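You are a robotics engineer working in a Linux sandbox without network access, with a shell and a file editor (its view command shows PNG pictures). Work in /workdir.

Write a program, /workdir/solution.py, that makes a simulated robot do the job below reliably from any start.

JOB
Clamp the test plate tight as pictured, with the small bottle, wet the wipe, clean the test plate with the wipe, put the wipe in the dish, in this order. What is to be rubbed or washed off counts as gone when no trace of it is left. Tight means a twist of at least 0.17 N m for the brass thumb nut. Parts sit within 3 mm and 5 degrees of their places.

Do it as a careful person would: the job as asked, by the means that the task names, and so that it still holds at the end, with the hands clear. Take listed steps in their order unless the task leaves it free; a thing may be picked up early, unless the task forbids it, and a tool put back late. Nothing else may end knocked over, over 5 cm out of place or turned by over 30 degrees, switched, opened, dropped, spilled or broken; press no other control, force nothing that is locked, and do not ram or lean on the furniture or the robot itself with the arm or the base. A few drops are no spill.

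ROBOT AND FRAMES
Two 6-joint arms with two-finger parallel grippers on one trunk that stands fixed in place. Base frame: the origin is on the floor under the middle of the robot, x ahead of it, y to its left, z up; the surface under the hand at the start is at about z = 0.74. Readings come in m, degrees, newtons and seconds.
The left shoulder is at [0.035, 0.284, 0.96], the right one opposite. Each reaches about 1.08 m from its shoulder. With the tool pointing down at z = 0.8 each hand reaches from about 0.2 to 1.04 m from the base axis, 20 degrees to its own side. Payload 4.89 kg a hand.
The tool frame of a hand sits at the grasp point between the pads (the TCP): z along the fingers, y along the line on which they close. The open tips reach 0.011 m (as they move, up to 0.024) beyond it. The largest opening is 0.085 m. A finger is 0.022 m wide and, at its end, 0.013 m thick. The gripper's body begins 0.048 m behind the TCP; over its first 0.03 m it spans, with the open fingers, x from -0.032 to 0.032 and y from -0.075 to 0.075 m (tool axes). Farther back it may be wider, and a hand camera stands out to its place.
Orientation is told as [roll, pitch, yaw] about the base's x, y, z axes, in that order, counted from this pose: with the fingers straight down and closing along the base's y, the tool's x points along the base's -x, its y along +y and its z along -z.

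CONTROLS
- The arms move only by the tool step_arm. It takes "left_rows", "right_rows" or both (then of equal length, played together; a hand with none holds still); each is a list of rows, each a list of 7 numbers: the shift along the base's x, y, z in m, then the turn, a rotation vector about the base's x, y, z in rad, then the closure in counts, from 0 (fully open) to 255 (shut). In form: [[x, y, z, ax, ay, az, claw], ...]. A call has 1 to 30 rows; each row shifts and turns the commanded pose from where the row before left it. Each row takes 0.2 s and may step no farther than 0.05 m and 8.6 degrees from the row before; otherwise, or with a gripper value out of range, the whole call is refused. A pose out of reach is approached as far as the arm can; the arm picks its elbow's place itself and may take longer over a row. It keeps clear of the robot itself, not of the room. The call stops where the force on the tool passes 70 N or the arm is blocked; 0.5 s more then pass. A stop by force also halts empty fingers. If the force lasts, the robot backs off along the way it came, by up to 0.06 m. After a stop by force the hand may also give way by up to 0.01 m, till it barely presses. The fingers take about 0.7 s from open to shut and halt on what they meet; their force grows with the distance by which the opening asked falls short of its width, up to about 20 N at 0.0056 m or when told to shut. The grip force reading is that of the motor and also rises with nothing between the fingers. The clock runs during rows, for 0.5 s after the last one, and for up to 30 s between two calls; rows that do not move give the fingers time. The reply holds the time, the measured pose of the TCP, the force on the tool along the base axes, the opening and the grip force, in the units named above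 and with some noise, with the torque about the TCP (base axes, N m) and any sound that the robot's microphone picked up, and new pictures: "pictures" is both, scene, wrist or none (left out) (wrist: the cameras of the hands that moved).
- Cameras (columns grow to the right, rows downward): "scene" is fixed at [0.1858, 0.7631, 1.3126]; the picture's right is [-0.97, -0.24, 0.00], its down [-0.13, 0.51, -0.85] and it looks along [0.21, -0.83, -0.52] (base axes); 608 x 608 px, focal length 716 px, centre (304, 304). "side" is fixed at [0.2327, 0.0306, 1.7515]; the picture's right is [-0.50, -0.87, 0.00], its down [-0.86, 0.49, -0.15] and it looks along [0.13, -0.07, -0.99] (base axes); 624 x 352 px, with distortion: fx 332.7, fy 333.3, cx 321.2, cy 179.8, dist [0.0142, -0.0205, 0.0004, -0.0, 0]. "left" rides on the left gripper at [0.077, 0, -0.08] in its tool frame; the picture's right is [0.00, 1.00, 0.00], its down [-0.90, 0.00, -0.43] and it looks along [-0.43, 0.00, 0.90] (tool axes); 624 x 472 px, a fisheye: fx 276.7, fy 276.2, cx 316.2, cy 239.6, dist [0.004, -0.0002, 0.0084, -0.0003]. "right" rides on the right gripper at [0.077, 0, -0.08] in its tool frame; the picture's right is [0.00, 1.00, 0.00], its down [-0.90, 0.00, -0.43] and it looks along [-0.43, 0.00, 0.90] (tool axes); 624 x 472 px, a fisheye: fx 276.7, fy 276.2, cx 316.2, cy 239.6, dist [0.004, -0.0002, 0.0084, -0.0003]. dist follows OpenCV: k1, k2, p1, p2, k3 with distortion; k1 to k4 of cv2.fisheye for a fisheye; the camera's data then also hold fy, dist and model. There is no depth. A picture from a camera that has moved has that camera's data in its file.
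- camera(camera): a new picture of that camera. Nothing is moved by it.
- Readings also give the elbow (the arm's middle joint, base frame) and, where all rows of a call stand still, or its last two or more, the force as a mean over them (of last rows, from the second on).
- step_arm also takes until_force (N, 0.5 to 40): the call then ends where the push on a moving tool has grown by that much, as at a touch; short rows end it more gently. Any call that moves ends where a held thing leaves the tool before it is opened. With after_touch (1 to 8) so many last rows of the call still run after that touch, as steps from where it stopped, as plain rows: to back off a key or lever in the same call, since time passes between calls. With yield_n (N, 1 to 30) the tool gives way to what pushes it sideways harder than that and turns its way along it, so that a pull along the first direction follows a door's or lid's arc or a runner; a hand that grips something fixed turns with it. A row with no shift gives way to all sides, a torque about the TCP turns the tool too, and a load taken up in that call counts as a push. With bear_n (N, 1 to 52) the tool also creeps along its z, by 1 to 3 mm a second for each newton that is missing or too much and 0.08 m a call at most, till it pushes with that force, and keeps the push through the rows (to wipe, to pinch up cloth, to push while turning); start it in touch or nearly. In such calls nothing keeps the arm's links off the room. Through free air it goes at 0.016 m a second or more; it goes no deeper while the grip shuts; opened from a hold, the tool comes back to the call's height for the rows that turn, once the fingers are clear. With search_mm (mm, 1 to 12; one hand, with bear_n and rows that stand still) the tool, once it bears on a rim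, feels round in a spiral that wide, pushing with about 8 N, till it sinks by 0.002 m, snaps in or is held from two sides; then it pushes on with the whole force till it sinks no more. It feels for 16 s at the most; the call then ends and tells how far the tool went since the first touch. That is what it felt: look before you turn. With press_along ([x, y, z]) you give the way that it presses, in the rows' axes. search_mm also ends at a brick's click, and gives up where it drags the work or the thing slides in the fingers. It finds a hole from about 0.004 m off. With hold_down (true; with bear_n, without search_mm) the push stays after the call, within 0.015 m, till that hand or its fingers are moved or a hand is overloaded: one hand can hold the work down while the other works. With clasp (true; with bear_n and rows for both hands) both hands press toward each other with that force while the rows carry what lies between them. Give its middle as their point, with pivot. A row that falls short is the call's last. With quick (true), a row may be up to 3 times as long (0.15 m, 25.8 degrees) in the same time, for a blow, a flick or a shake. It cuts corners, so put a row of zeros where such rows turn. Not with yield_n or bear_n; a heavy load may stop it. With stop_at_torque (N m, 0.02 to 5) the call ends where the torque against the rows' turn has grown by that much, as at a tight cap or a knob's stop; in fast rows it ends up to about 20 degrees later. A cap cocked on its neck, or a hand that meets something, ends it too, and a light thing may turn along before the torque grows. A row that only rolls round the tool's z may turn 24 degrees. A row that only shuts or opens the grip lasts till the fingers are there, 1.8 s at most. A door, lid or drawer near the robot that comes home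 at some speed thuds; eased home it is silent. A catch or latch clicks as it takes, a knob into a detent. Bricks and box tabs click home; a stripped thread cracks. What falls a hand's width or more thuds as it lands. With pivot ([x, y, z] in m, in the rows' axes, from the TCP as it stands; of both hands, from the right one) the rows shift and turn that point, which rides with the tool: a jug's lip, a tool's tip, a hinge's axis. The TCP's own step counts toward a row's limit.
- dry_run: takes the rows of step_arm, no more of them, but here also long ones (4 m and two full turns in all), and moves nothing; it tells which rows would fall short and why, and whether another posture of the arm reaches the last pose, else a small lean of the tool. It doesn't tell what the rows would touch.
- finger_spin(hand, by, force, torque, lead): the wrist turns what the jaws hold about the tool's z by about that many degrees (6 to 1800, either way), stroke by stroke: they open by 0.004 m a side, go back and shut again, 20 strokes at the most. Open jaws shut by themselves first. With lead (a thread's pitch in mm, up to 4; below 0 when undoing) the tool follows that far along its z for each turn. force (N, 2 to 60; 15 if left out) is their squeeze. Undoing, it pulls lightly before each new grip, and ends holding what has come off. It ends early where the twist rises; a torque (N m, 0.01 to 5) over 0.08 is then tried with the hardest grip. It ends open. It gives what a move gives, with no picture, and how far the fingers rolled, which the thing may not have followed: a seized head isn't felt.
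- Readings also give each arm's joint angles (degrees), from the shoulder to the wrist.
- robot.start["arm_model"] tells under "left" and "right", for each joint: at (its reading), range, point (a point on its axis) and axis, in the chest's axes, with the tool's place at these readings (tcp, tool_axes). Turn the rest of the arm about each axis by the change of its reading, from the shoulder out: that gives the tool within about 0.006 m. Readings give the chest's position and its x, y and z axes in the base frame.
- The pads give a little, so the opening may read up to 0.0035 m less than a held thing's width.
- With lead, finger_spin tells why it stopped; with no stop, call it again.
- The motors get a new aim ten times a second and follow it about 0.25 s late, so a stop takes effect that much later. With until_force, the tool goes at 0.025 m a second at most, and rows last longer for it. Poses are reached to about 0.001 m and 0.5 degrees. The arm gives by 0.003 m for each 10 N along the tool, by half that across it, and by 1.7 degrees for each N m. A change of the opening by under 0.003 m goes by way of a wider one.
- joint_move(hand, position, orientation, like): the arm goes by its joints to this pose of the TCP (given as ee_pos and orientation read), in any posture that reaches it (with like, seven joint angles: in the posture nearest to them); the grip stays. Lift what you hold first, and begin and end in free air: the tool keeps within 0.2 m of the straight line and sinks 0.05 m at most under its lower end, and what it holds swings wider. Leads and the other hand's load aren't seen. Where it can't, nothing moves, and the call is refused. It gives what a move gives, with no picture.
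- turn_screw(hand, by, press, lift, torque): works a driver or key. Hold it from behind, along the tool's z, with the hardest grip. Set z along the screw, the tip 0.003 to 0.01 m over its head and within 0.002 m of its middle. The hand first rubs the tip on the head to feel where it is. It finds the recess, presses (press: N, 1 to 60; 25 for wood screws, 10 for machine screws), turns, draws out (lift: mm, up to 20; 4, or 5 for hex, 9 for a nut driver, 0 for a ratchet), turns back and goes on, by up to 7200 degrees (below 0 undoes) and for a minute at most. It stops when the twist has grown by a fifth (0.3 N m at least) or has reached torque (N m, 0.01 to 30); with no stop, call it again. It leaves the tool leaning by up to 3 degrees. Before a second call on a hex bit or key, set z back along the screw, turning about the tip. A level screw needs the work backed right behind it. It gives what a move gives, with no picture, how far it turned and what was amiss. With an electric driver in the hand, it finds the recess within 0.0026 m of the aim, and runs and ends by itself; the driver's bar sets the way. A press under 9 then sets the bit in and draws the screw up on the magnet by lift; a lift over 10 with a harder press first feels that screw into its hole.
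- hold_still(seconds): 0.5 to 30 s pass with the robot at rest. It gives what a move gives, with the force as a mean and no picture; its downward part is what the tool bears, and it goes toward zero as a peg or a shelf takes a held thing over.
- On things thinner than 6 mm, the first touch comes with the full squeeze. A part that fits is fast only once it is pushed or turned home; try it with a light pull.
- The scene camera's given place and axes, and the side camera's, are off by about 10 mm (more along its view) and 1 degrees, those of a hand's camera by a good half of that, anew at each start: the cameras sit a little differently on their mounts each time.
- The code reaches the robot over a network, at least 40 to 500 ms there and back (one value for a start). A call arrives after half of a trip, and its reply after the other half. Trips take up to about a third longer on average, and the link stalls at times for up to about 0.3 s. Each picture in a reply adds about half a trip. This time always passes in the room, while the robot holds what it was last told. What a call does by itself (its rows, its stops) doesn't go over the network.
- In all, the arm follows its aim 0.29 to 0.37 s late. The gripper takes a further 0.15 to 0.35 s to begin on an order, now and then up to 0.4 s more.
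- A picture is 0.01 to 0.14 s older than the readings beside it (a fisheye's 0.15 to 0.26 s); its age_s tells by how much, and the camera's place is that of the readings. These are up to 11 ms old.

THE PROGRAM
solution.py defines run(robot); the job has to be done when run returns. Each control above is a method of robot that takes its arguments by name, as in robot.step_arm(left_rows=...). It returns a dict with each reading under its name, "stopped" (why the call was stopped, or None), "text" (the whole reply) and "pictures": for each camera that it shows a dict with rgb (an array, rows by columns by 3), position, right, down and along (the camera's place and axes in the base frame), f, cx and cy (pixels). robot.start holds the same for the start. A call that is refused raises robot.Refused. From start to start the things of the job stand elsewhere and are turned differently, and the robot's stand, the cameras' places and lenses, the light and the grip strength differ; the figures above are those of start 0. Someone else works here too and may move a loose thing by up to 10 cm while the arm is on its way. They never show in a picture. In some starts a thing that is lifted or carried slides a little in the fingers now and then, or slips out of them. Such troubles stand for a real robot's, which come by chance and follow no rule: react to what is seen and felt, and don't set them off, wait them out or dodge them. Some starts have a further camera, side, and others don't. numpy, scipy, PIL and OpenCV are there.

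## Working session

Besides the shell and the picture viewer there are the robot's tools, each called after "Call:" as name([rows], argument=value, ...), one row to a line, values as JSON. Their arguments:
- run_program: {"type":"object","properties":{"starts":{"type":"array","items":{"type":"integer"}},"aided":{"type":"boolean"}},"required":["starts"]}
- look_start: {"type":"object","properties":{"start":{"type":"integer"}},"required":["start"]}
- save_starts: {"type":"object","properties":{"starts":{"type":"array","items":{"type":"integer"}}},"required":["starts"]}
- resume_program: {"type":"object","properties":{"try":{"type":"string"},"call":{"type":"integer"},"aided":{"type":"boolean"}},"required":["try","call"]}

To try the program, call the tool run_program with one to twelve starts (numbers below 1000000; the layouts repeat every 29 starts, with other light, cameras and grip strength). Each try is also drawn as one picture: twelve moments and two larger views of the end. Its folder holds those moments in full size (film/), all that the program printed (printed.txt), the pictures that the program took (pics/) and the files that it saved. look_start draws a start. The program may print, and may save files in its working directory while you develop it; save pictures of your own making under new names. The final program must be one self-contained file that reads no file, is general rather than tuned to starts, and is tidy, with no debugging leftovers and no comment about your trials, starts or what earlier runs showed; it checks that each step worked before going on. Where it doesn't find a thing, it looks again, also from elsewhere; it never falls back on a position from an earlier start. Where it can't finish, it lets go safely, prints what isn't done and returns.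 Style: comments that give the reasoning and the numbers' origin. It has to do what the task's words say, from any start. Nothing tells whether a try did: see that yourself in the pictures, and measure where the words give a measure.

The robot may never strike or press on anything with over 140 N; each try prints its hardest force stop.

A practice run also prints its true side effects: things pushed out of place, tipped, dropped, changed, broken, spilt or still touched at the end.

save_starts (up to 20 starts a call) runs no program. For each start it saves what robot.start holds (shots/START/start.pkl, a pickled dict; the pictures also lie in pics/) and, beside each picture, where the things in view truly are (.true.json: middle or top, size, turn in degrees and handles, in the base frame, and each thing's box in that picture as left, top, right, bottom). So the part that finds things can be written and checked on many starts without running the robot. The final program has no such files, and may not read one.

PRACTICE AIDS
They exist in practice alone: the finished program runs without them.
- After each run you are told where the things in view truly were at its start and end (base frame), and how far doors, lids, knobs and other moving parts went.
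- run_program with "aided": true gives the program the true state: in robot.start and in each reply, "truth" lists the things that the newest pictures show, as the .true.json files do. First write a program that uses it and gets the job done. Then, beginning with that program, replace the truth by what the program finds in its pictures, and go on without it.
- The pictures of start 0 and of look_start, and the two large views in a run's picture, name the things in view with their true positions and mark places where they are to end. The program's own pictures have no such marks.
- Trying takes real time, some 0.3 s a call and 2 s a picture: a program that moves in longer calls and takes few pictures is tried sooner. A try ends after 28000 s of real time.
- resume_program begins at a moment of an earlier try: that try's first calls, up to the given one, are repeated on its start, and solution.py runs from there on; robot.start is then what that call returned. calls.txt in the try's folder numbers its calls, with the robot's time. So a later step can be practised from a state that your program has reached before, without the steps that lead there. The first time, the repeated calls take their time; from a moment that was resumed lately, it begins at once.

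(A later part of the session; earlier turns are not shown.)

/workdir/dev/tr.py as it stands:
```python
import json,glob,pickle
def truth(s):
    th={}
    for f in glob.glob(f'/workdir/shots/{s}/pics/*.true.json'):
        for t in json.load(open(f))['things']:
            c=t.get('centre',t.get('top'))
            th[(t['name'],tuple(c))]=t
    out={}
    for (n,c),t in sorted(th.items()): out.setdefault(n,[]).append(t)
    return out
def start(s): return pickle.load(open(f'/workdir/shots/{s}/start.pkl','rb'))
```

Call:
run_program(starts=[0], aided=true)

```text
start 0: the program ran to its end; ended at 51 s after 35 calls; force stops 0; side effects: none; picture: runs/003_start0/film.png
truly, at the start (base frame, m): test plate middle [0.33, 0.16, 0.749], turned 85.0 degrees; head clamp bar middle [0.458, 0.247, 0.746], turned 83.0 degrees; tail clamp bar middle [0.585, 0.179, 0.747], turned 88.0 degrees; brass thumb nut middle [0.523, -0.235, 0.747], turned -43.0 degrees; brass thumb nut middle [0.567, 0.025, 0.747], turned -173.0 degrees; small bottle middle [0.377, -0.248, 0.813], turned -88.0 degrees; wipe middle [0.302, -0.26, 0.743]; waste top [0.534, -0.129, 0.744], turned -86.0 degrees; small bottle flip lid middle [0.408, -0.247, 0.902], turned to 130.0 degrees (shut 0.0, open 140.0); small bottle cap middle [0.377, -0.248, 0.88], turned -88.0 degrees; dish middle [0.534, -0.129, 0.751], turned -86.0 degrees; leaflet middle [0.74, -0.086, 0.873], turned -89.0 degrees; scrap tray middle [0.402, 0.455, 0.757], turned -90.0 degrees
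truly, at the end (base frame, m): test plate middle [0.33, 0.16, 0.749], turned 85.0 degrees; head clamp bar middle [0.458, 0.247, 0.746], turned 83.0 degrees; tail clamp bar middle [0.585, 0.179, 0.747], turned 88.0 degrees; brass thumb nut middle [0.523, -0.235, 0.747], turned -43.0 degrees; brass thumb nut middle [0.567, 0.025, 0.747], turned -173.0 degrees; small bottle middle [0.377, -0.248, 0.813], turned -88.0 degrees; wipe middle [0.302, -0.26, 0.743]; waste top [0.534, -0.129, 0.744], turned -86.0 degrees; small bottle flip lid middle [0.408, -0.247, 0.902], turned to 130.0 degrees (shut 0.0, open 140.0); small bottle cap middle [0.377, -0.248, 0.88], turned -88.0 degrees; leaflet middle [0.74, -0.086, 0.873], turned -89.0 degrees; dish middle [0.534, -0.129, 0.751], turned -86.0 degrees; scrap tray middle [0.402, 0.455, 0.757], turned -90.0 degrees
truly, parts that move: small bottle flip lid turns from 0 (shut) to 140 (open) degrees: 130 at the start, 130 to 130 on the way, 130 at the end
.0854 0.1 stop None ["right joints allow a turn about the tool's z of: [140.0, -210.0]"]
go t 14.4 [0.3111, 0.0214, 0.8001] [0.0, -0.1, -0.1] F [-0.1, 0.2, -0.1] T [0.01, -0.06, 0.01] op 0.0854 0.0 stop None ["right joints allow a turn about the tool's z of: [130.0, -220.0]"]
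go t 16.6 [0.3289, 0.0018, 0.801] [0.1, -24.8, 0.0] F [-0.3, 0.2, -1.0] T [0.0, -0.02, -0.02] op 0.0854 0.1 stop None ["right joints allow a turn about the tool's z of: [120.0, -220.0]"]
go t 18.8 [0.3309, -0.0018, 0.8495] [0.0, -0.3, 0.1] F [-0.1, 0.3, -0.1] T [-0.01, 0.01, 0.03] op 0.0854 0.0 stop None ["right joints allow a turn about the tool's z of: [130.0, -210.0]"]
go t 22.1 [0.3493, -0.0594, 0.8494] [0.0, 0.3, -90.3] F [1.0, 0.0, -0.1] T [-0.01, 0.01, 0.01] op 0.0854 0.1 stop None ["right joints allow a turn about the tool's z of: [50.0, -300.0]"]
go t 24.3 [0.3493, -0.0601, 0.998] [0.0, -0.1, -89.6] F [0.9, -0.5, 0.0] T [0.01, -0.01, -0.01] op 0.0854 0.0 stop None ["right joints allow a turn about the tool's z of: [50.0, -300.0]"]
go t 26.2 [0.3486, -0.2494, 0.9709] [0.1, 0.1, -90.1] F [0.4, -0.9, -0.1] T [0.0, 0.02, 0.0] op 0.0854 0.0 stop None ["right joints allow a turn about the tool's z of: [70.0, -270.0]"]
go t 30.0 [0.4511, -0.3502, 1.0503] [0.2, -0.2, 0.3] F [0.5, -0.6, -0.2] T [0.02, -0.01, -0.01] op 0.0854 0.1 stop None ["right joints allow a turn about the tool's z of: [180.0, -160.0]"]
go t 32.5 [0.3697, 0.1596, 0.9009] [0.2, 0.0, 0.0] F [0.3, 0.1, 0.2] T [0.04, -0.03, 0.01] op 0.085 0.1 stop None ["left joints allow a turn about the tool's z of: [190.0, -150.0]"]
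go t 34.6 [0.372, 0.162, 0.8194] [0.0, 0.1, 0.0] F [0.0, 0.7, -0.3] T [0.01, -0.02, -0.01] op 0.085 0.0 stop None ["left joints allow a turn about the tool's z of: [190.0, -150.0]"]
go t 39.9 [0.3096, 0.1591, 0.8011] [-0.1, -0.2, 149.8] F [0.7, -0.3, -0.2] T [-0.02, -0.02, 0.0] op 0.085 0.0 stop None ["left joints allow a turn about the tool's z of: [350.0, 0.0]"]
go t 45.0 [0.4591, 0.2472, 0.8201] [0.0, 0.1, 0.1] F [-0.2, 0.2, -0.2] T [-0.01, 0.0, -0.01] op 0.085 0.0 stop None ["left joints allow a turn about the tool's z of: [180.0, -170.0]"]
go t 47.9 [0.5654, 0.0229, 0.7893] [0.2, 0.2, 0.2] F [0.0, 0.7, -0.6] T [0.02, 0.02, 0.03] op 0.085 0.1 stop None ["left joints allow a turn about the tool's z of: [200.0, -140.0]"]
go t 50.1 [0.5811, 0.1808, 0.8213] [-0.2, 0.0, 0.3] F [-0.7, -0.6, 0.1] T [-0.04, 0.01, 0.0] op 0.085 0.1 stop None ["left joints allow a turn about the tool's z of: [180.0, -160.0]"]
```

```bash
cd /workdir; ls runs/003_start0 runs/003_start0/pics | head -70; head -c 3000 runs/003_start0/printed.txt; head -8 runs/003_start0/calls.txt | cut -c1-300
cat > dev/mont.py <<'E'
import sys,glob
from PIL import Image
def mont(files,out,cols=3,scale=1):
    ims=[Image.open(f).convert('RGB') if isinstance(f,str) else Image.fromarray(f) for f in files]
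    ims=[i.resize((int(i.width*scale),int(i.height*scale)),Image.LANCZOS) for i in ims]
    w=max(i.width for i in ims);h=max(i.height for i in ims)
    W=Image.new('RGB',(w*min(cols,len(ims)),h*((len(ims)+cols-1)//cols)))
    for k,i in enumerate(ims): W.paste(i,((k%cols)*w,(k//cols)*h))
    W.save(out)
if __name__=='__main__':
    d=sys.argv[1]; fs=sorted(glob.glob(d+'/pics/*.png'))
    sel=eval('fs['+sys.argv[2]+']') if ':' in sys.argv[2] else [fs[int(i)] for i in sys.argv[2].split(',')]
    print(len(fs),[f.split('/')[-1] for f in sel])
    mont(sel,sys.argv[5] if len(sys.argv)>5 else '/workdir/pics/m.png',int(sys.argv[3]) if len(sys.argv)>3 else 3,float(sys.argv[4]) if len(sys.argv)>4 else 1)
E
python3 dev/mont.py runs/003_start0 4:13
```

```text
runs/003_start0:
calls.txt
film
film.png
log.pkl
pics
printed.txt
solution.py

runs/003_start0/pics:
000_left.json
000_left.png
000_right.json
000_right.png
000_scene.json
000_scene.png
000_side.json
000_side.png
003_right.json
003_right.png
006_right.json
006_right.png
008_right.json
008_right.png
009_right.json
009_right.png
011_right.json
011_right.png
014_right.json
014_right.png
016_right.json
016_right.png
018_right.json
018_right.png
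022_right.json
022_right.png
026_right.json
026_right.png
030_left.json
030_left.png
032_left.json
032_left.png
035_left.json
035_left.png
038_left.json
038_left.png
040_left.json
040_left.png
042_left.json
042_left.png
go t 2.1 [0.4482, 0.3991, 1.0489] [-0.2, -0.1, 0.0] F [-0.3, -0.2, -0.7] T [-0.03, 0.01, 0.0] op 0.085 0.2 stop None ["left joints allow a turn about the tool's z of: [150.0, -190.0]"]
go t 4.0 [0.6004, -0.1005, 1.0196] [0.1, -19.6, -0.2] F [0.0, -0.2, 0.2] T [0.0, -0.01, 0.0] op 0.0854 0.1 stop None ["right joints allow a turn about the tool's z of: [150.0, -190.0]"]
go t 6.0 [0.5603, -0.0196, 0.9792] [-0.3, -20.4, 0.4] F [0.3, -0.2, -0.1] T [-0.04, -0.01, -0.01] op 0.0854 0.2 stop None ["right joints allow a turn about the tool's z of: [140.0, -200.0]"]
go t 8.1 [0.4189, -0.0699, 0.9506] [0.1, -0.1, -0.1] F [-0.4, 0.2, -0.7] T [0.0, 0.03, 0.01] op 0.0854 0.0 stop None ["right joints allow a turn about the tool's z of: [140.0, -200.0]"]
taken ['stopped', 'text', 'taken', 'truth', 'pictures']
go t 10.5 [0.4209, -0.0701, 0.8511] [0.0, 0.1, -0.1] F [0.5, 0.9, -0.3] T [0.01, -0.01, -0.03] op 0.0854 0.1 stop None ["right joints allow a turn about the tool's z of: [140.0, -200.0]"]
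go t 12.4 [0.4193, -0.0016, 0.7991] [-0.1, 0.1, -0.1] F [-0.2, -0.2, 0.7] T [-0.03, -0.03, -0.02] op 0.0854 0.1 stop None ["right joints allow a turn about the tool's z of: [140.0, -210.0]"]
go t 14.4 [0.3111, 0.0214, 0.8001] [0.0, -0.1, -0.1] F [-0.1, 0.2, -0.1] T [0.01, -0.06, 0.01] op 0.0854 0.0 stop None ["right joints allow a turn about the tool's z of: [130.0, -220.0]"]
go t 16.6 [0.3289, 0.0018, 0.801] [0.1, -24.8, 0.0] F [-0.3, 0.2, -1.0] T [0.0, -0.02, -0.02] op 0.0854 0.1 stop None ["right joints allow a turn about the tool's z of: [120.0, -220.0]"]
go t 18.8 [0.3309, -0.0018, 0.8495] [0.0, -0.3, 0.1] F [-0.1, 0.3, -0.1] T [-0.01, 0.01, 0.03] op 0.0854 0.0 stop None ["right joints allow a turn about the tool's z of: [130.0, -210.0]"]
go t 22.1 [0.3493, -0.0594, 0.8494] [0.0, 0.3, -90.3] F [1.0, 0.0, -0.1] T [-0.01, 0.01, 0.01] op 0.0854 0.1 stop None ["right joints allow a turn about the tool's z of: [50.0, -300.0]"]
go t 24.3 [0.3493, -0.0601, 0.998] [0.0, -0.1, -89.6] F [0.9, -0.5, 0.0] T [0.01, -0.01, -0.01] op 0.0854 0.0 stop None ["right joints allow a turn about the tool's z of: [50.0, -300.0]"]
go t 26.2 [0.3486, -0.2494, 0.9709] [0.1, 0.1, -90.1] F [0.4, -0.9, -0.1] T [0.0, 0.02, 0.0] op 0.0854 0.0 stop None ["right joints allow a turn about the tool's z of: [70.0, -270.0]"]
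go t 30.0 [0.4511, -0.3502, 1.0503] [0.2, -0.2, 0.3] F [0.5, -0.6, -0.2] T [0.02, -0.01, -0.01] op 0.0854 0.1 stop None ["right joints allow a turn about the tool's z of: [180.0, -160.0]"]
go t 32.5 [0.3697, 0.1596, 0.9009] [0.2, 0.0, 0.0] F [0.3, 0.1, 0.2] T [0.04, -0.03, 0.01] op 0.085 0.1 stop None ["left joints allow a turn about the tool's z of: [190.0, -150.0]"]
go t 34.6 [0.372, 0.162, 0.8194] [0.0, 0.1, 0.0] F [0.0, 0.7, -0.3] T [0.01, -0.02, -0.01] op 0.085 0.0 stop None ["left joints allow a turn about the tool's z of: [190.0, -150.0]"]
go t 39.9 [0.3096, 0.1591, 0.8011] [-0.1, -0.2, 149.8] F [0.7, -0.3, -0.2] T [-0.02, -0.02, 0.0] op 0.085 0.0 stop None ["left joints allow a1 2.1 s step_arm
2 4.0 s step_arm
3 4.3 s camera
4 6.0 s step_arm
5 6.2 s camera
6 8.1 s step_arm
7 8.4 s camera
8 8.8 s camera
20 ['003_right.png', '006_right.png', '008_right.png', '009_right.png', '011_right.png', '014_right.png', '016_right.png', '018_right.png', '022_right.png']
```

View /workdir/pics/m.png

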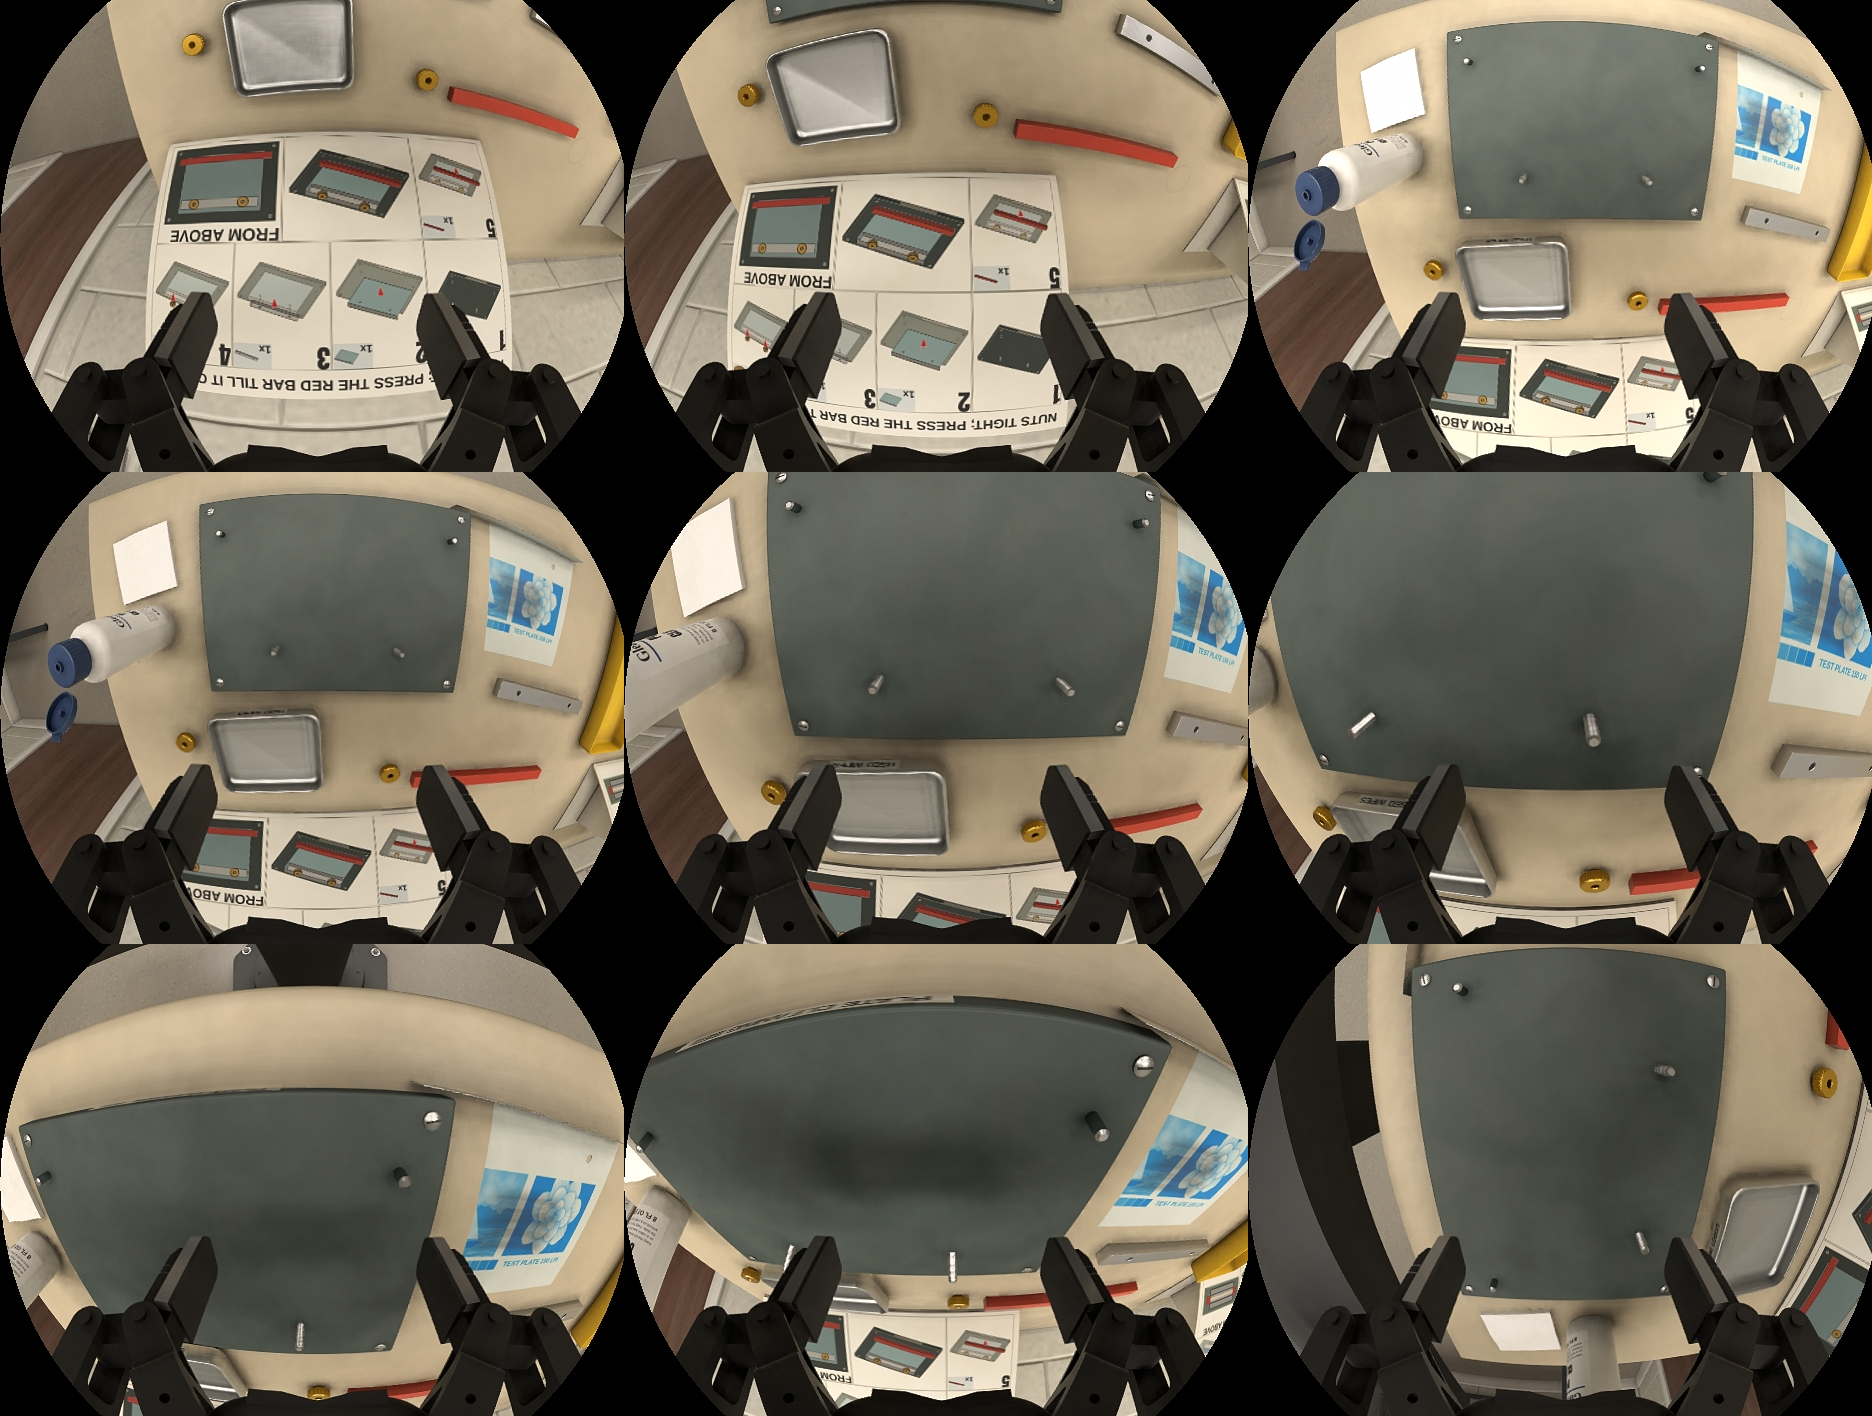

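```bash
cd /workdir; python3 dev/mont.py runs/003_start0 13:20; python3 -c "
from PIL import Image
a=Image.open('runs/003_start0/pics/003_right.png').crop((130,120,530,410)).rotate(180).resize((1600,1160),Image.LANCZOS); a.save('pics/leaf.png')"
```

```text
20 ['026_right.png', '030_left.png', '032_left.png', '035_left.png', '038_left.png', '040_left.png', '042_left.png']
```

View /workdir/pics/m.png

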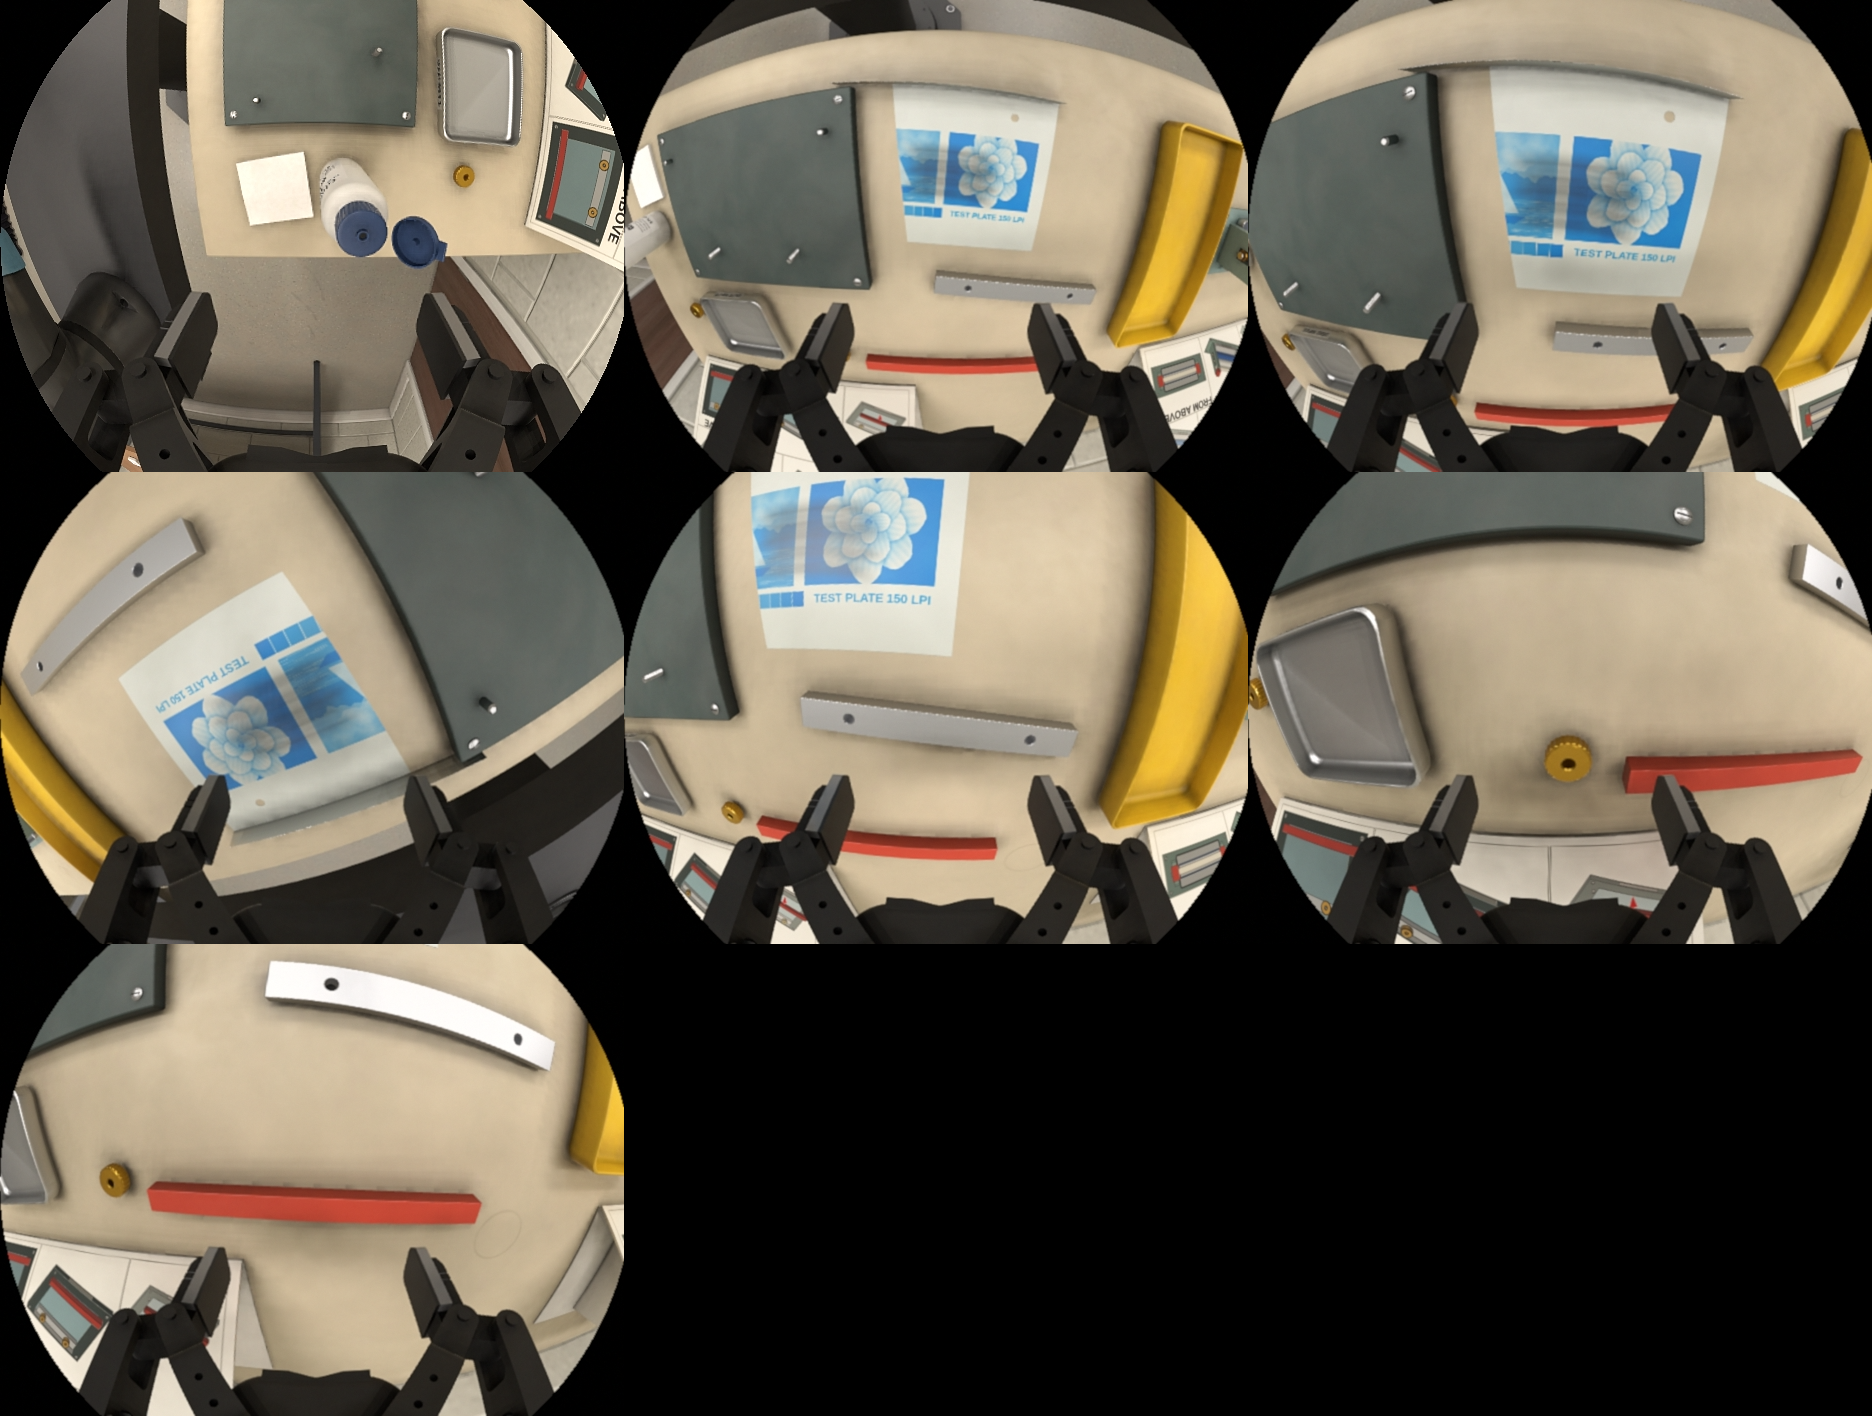

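View /workdir/pics/leaf.png

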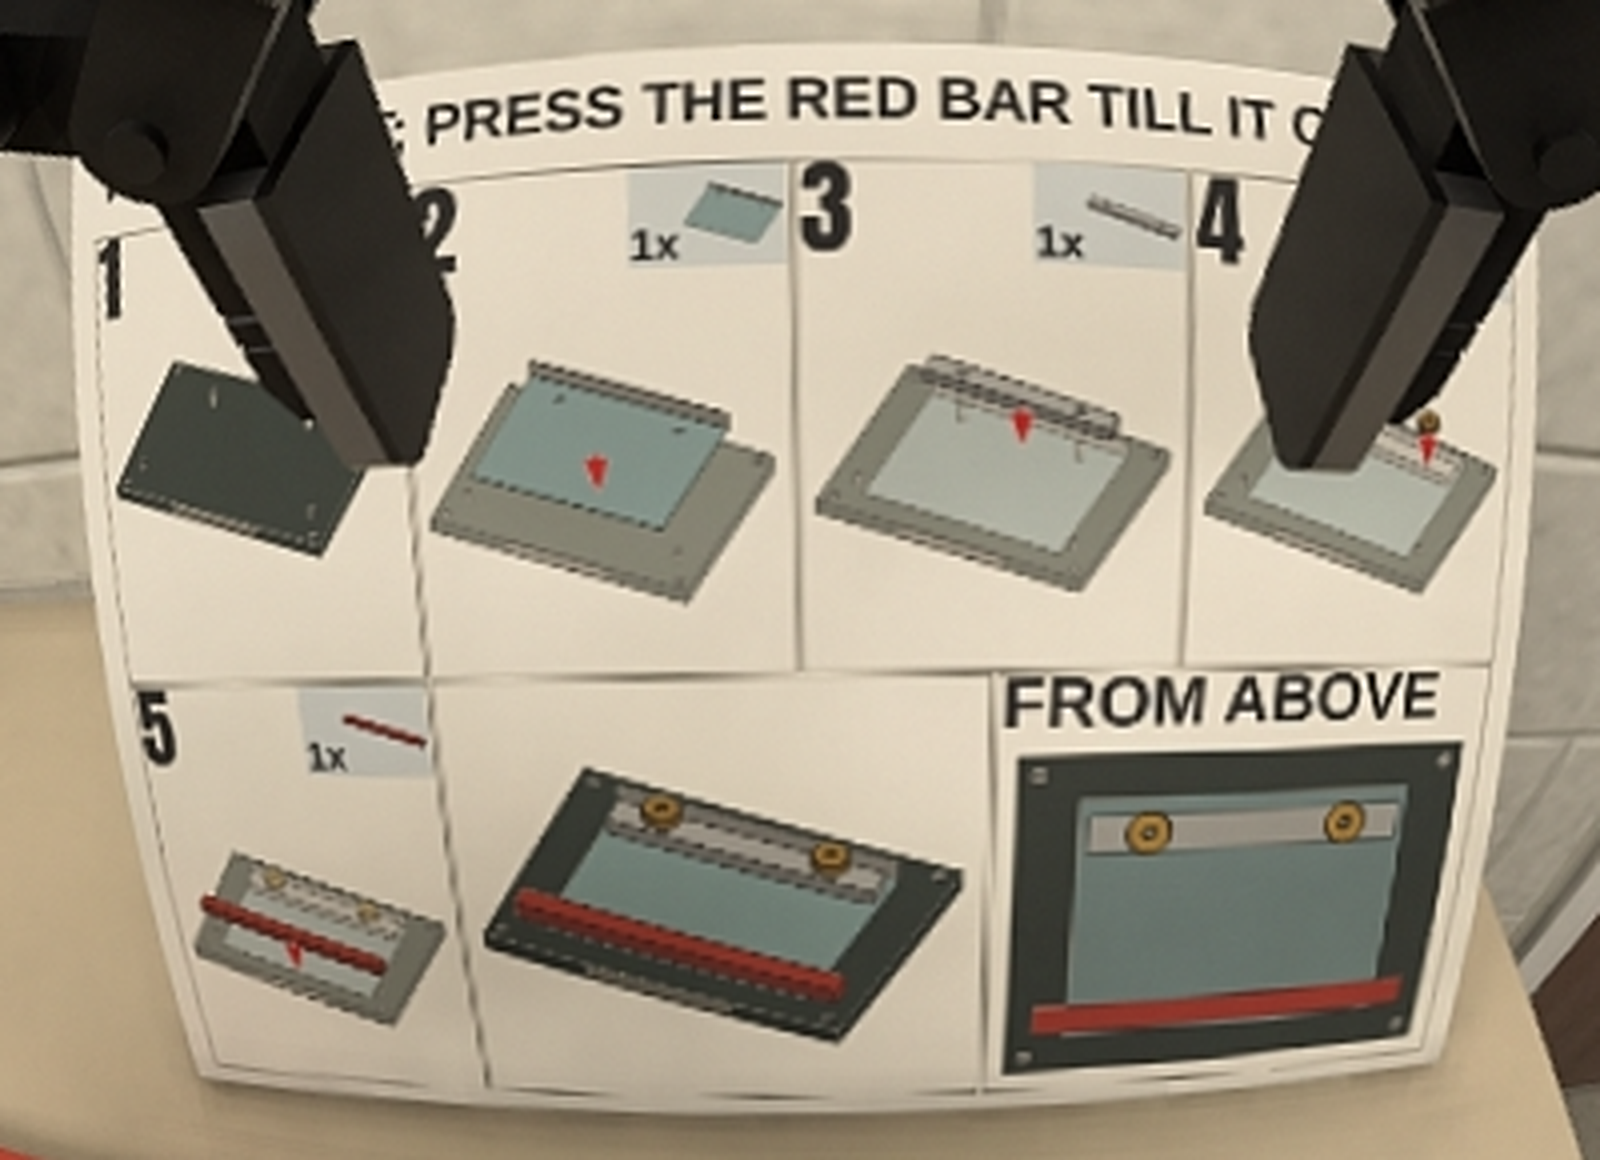

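```bash
cd /workdir; cat > dev/cam.py <<'E'
import numpy as np, cv2, json, pickle
from PIL import Image
class Cam:
    def __init__(s,p):
        s.rgb=p.get('rgb'); s.C=np.array(p['position'],float)
        R=np.array([p['right'],p['down'],p['along']],float).T
        u,_,vt=np.linalg.svd(R); s.R=u@vt
        s.f=np.array([p['f'],p.get('fy',p['f'])]); s.c=np.array([p['cx'],p['cy']])
        s.model=p.get('model'); s.k=p.get('dist')
    def px(s,P):
        q=(np.asarray(P,float)-s.C)@s.R
        r=np.hypot(q[...,0],q[...,1])+1e-12
        if s.model=='fisheye':
            t=np.arctan2(r,q[...,2]);k=s.k;t2=t*t
            d=t*(1+t2*(k[0]+t2*(k[1]+t2*(k[2]+t2*k[3]))))
            return q[...,:2]*(d/r)[...,None]*s.f+s.c
        x=q[...,:2]/q[...,2:]
        if s.model=='radial':
            r2=(x**2).sum(-1,keepdims=True);x=x*(1+s.k[0]*r2+s.k[1]*r2*r2)
        return x*s.f+s.c
    def ortho(s,c,yaw,w,h,z,res=0.0005):
        a=np.radians(yaw);ex=np.array([np.cos(a),np.sin(a),0]);ey=np.array([-np.sin(a),np.cos(a),0])
        u=(np.arange(int(w/res))+.5)*res-w/2;v=h/2-(np.arange(int(h/res))+.5)*res
        P=np.array([c[0],c[1],z])+u[None,:,None]*ex+v[:,None,None]*ey
        m=s.px(P).astype(np.float32)
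        return cv2.remap(s.rgb,m[...,0],m[...,1],cv2.INTER_CUBIC)
def load(f):
    p=json.load(open(f[:-4]+'.json'));p['rgb']=np.array(Image.open(f).convert('RGB'));return p
E
cd dev; python3 -c "
from tr import *;from cam import *;from mont import mont
ims=[]
for s in range(29):
    t=truth(s)['test plate'][0];st=start(s)
    best=None
    for n,p in st['pictures'].items():
        c=Cam(p);a=np.radians(t['yaw']);P=np.array([[t['centre'][0]+i*.1*np.cos(a)-j*.075*np.sin(a),t['centre'][1]+i*.1*np.sin(a)+j*.075*np.cos(a),.74] for i,j in((1,1),(1,-1),(-1,-1),(-1,1))])
        q=c.px(P);ok=(q>0).all() and (q<p['rgb'].shape[1::-1]).all()
        sc=cv2.contourArea(q.astype(np.float32))*(1 if ok else .01)
        if best is None or sc>best[0]:best=(sc,c)
    im=best[1].ortho(t['centre'],t['yaw'],.27,.21,.741,.0008);cv2.putText(im,str(s),(5,20),0,.7,(255,0,0),2);ims.append(im)
mont(ims,'../pics/m.png',5)
"
```

```text
(no output)
```

View /workdir/pics/m.png

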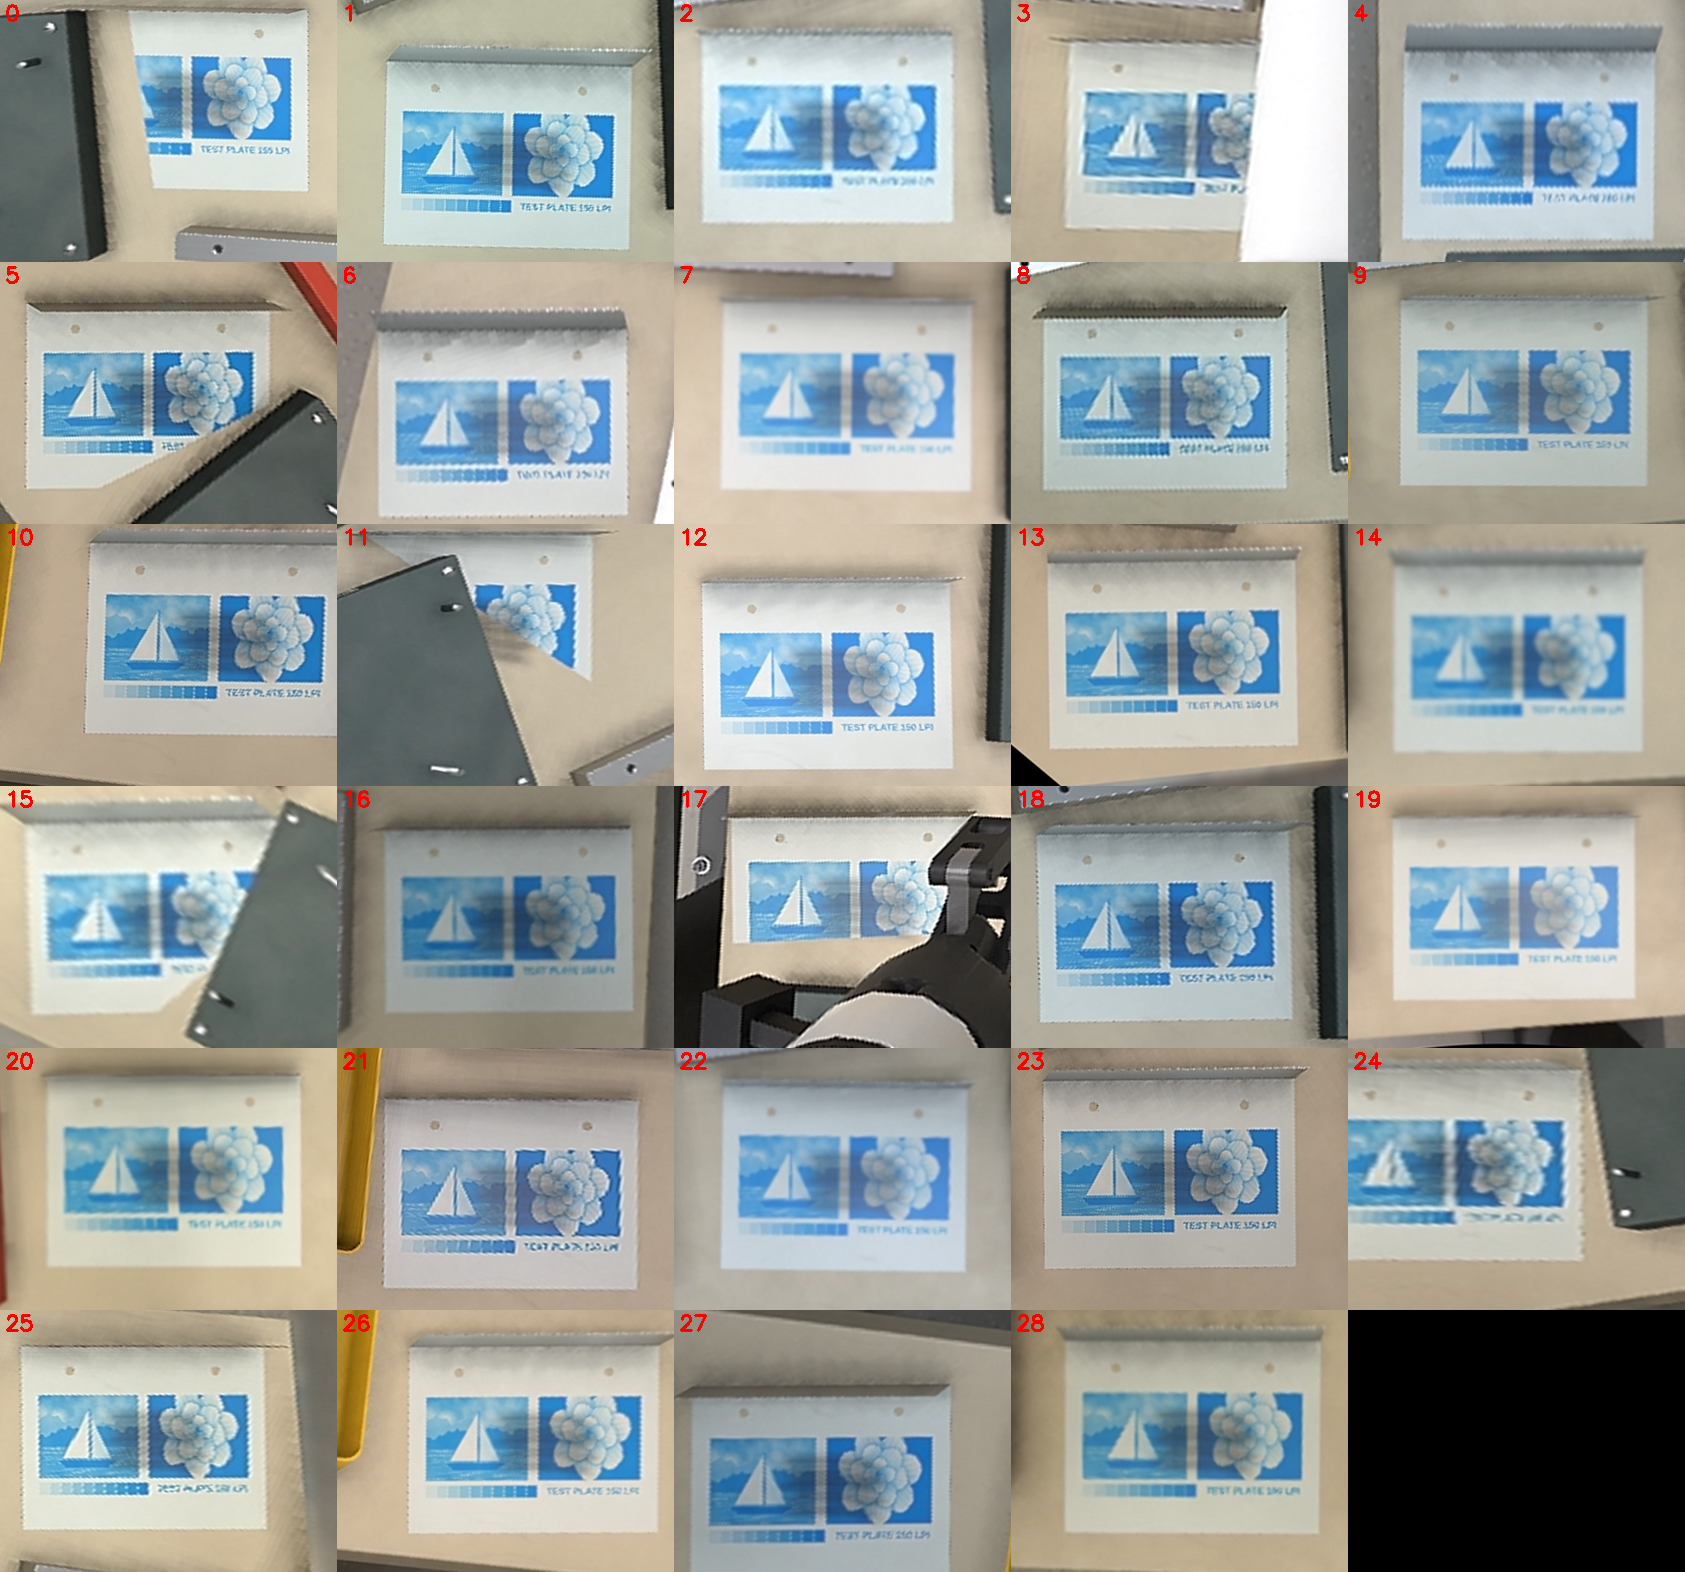

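```bash
cd /workdir/dev; python3 -c "
from cam import *;from mont import mont
d='../runs/003_start0/pics/'
ims=[]
for f,(x0,y0,x1,y1) in (('011',(130,0,560,290)),('014',(40,200,470,490)),('016',(150,120,580,410)),('018',(200,30,630,320))):
    im=load(d+f+'_right.png')['rgb'];im=np.pad(im,((0,40),(0,40),(0,0)))[y0:y1,x0:x1];im=(255*(im/255.)**.7).astype(np.uint8);ims.append(im)
mont(ims,'../pics/m.png',2,2.2)
import pickle
L=pickle.load(open('../runs/003_start0/log.pkl','rb'))
for l in L:
    c=Cam(l['pic']);p,R=l['pose'];print(l['cam'],((c.C-p)@R).round(4),(R.T@c.R).round(4)[:,2],l['pic']['age_s'])
"
```

```text
right [ 0.0762 -0.0007 -0.0789] [-4.330e-01  6.000e-04  9.014e-01] 0.212
right [ 0.0759 -0.0008 -0.0792] [-0.4307  0.001   0.9025] 0.207
right [ 0.0759 -0.0002 -0.0797] [-0.428  -0.0014  0.9038] 0.2
right [ 0.0758 -0.0004 -0.079 ] [-0.4313 -0.      0.9022] 0.199
right [ 0.0759 -0.0004 -0.0792] [-0.4309  0.0012  0.9024] 0.197
right [ 0.0758 -0.0005 -0.0799] [-0.4288  0.      0.9034] 0.213
right [ 0.0764 -0.0005 -0.0792] [-0.4313 -0.      0.9022] 0.214
right [ 0.077   0.0008 -0.0795] [-0.4311  0.0012  0.9023] 0.204
right [ 0.077   0.001  -0.0793] [-4.342e-01 -7.000e-04  9.008e-01] 0.184
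left [ 0.0757 -0.0005 -0.0798] [-0.4306 -0.0034  0.9025] 0.177
left [ 0.0764 -0.0014 -0.0799] [-4.321e-01 -2.000e-04  9.018e-01] 0.185
left [ 0.0784  0.0002 -0.0796] [-0.4299  0.      0.9029] 0.177
left [ 0.0762 -0.0011 -0.0795] [-4.312e-01  9.000e-04  9.023e-01] 0.169
left [ 0.076  -0.0006 -0.0798] [-0.4326 -0.0022  0.9016] 0.191
left [ 0.0761 -0.0016 -0.08  ] [-0.4295  0.0023  0.9031] 0.179
```

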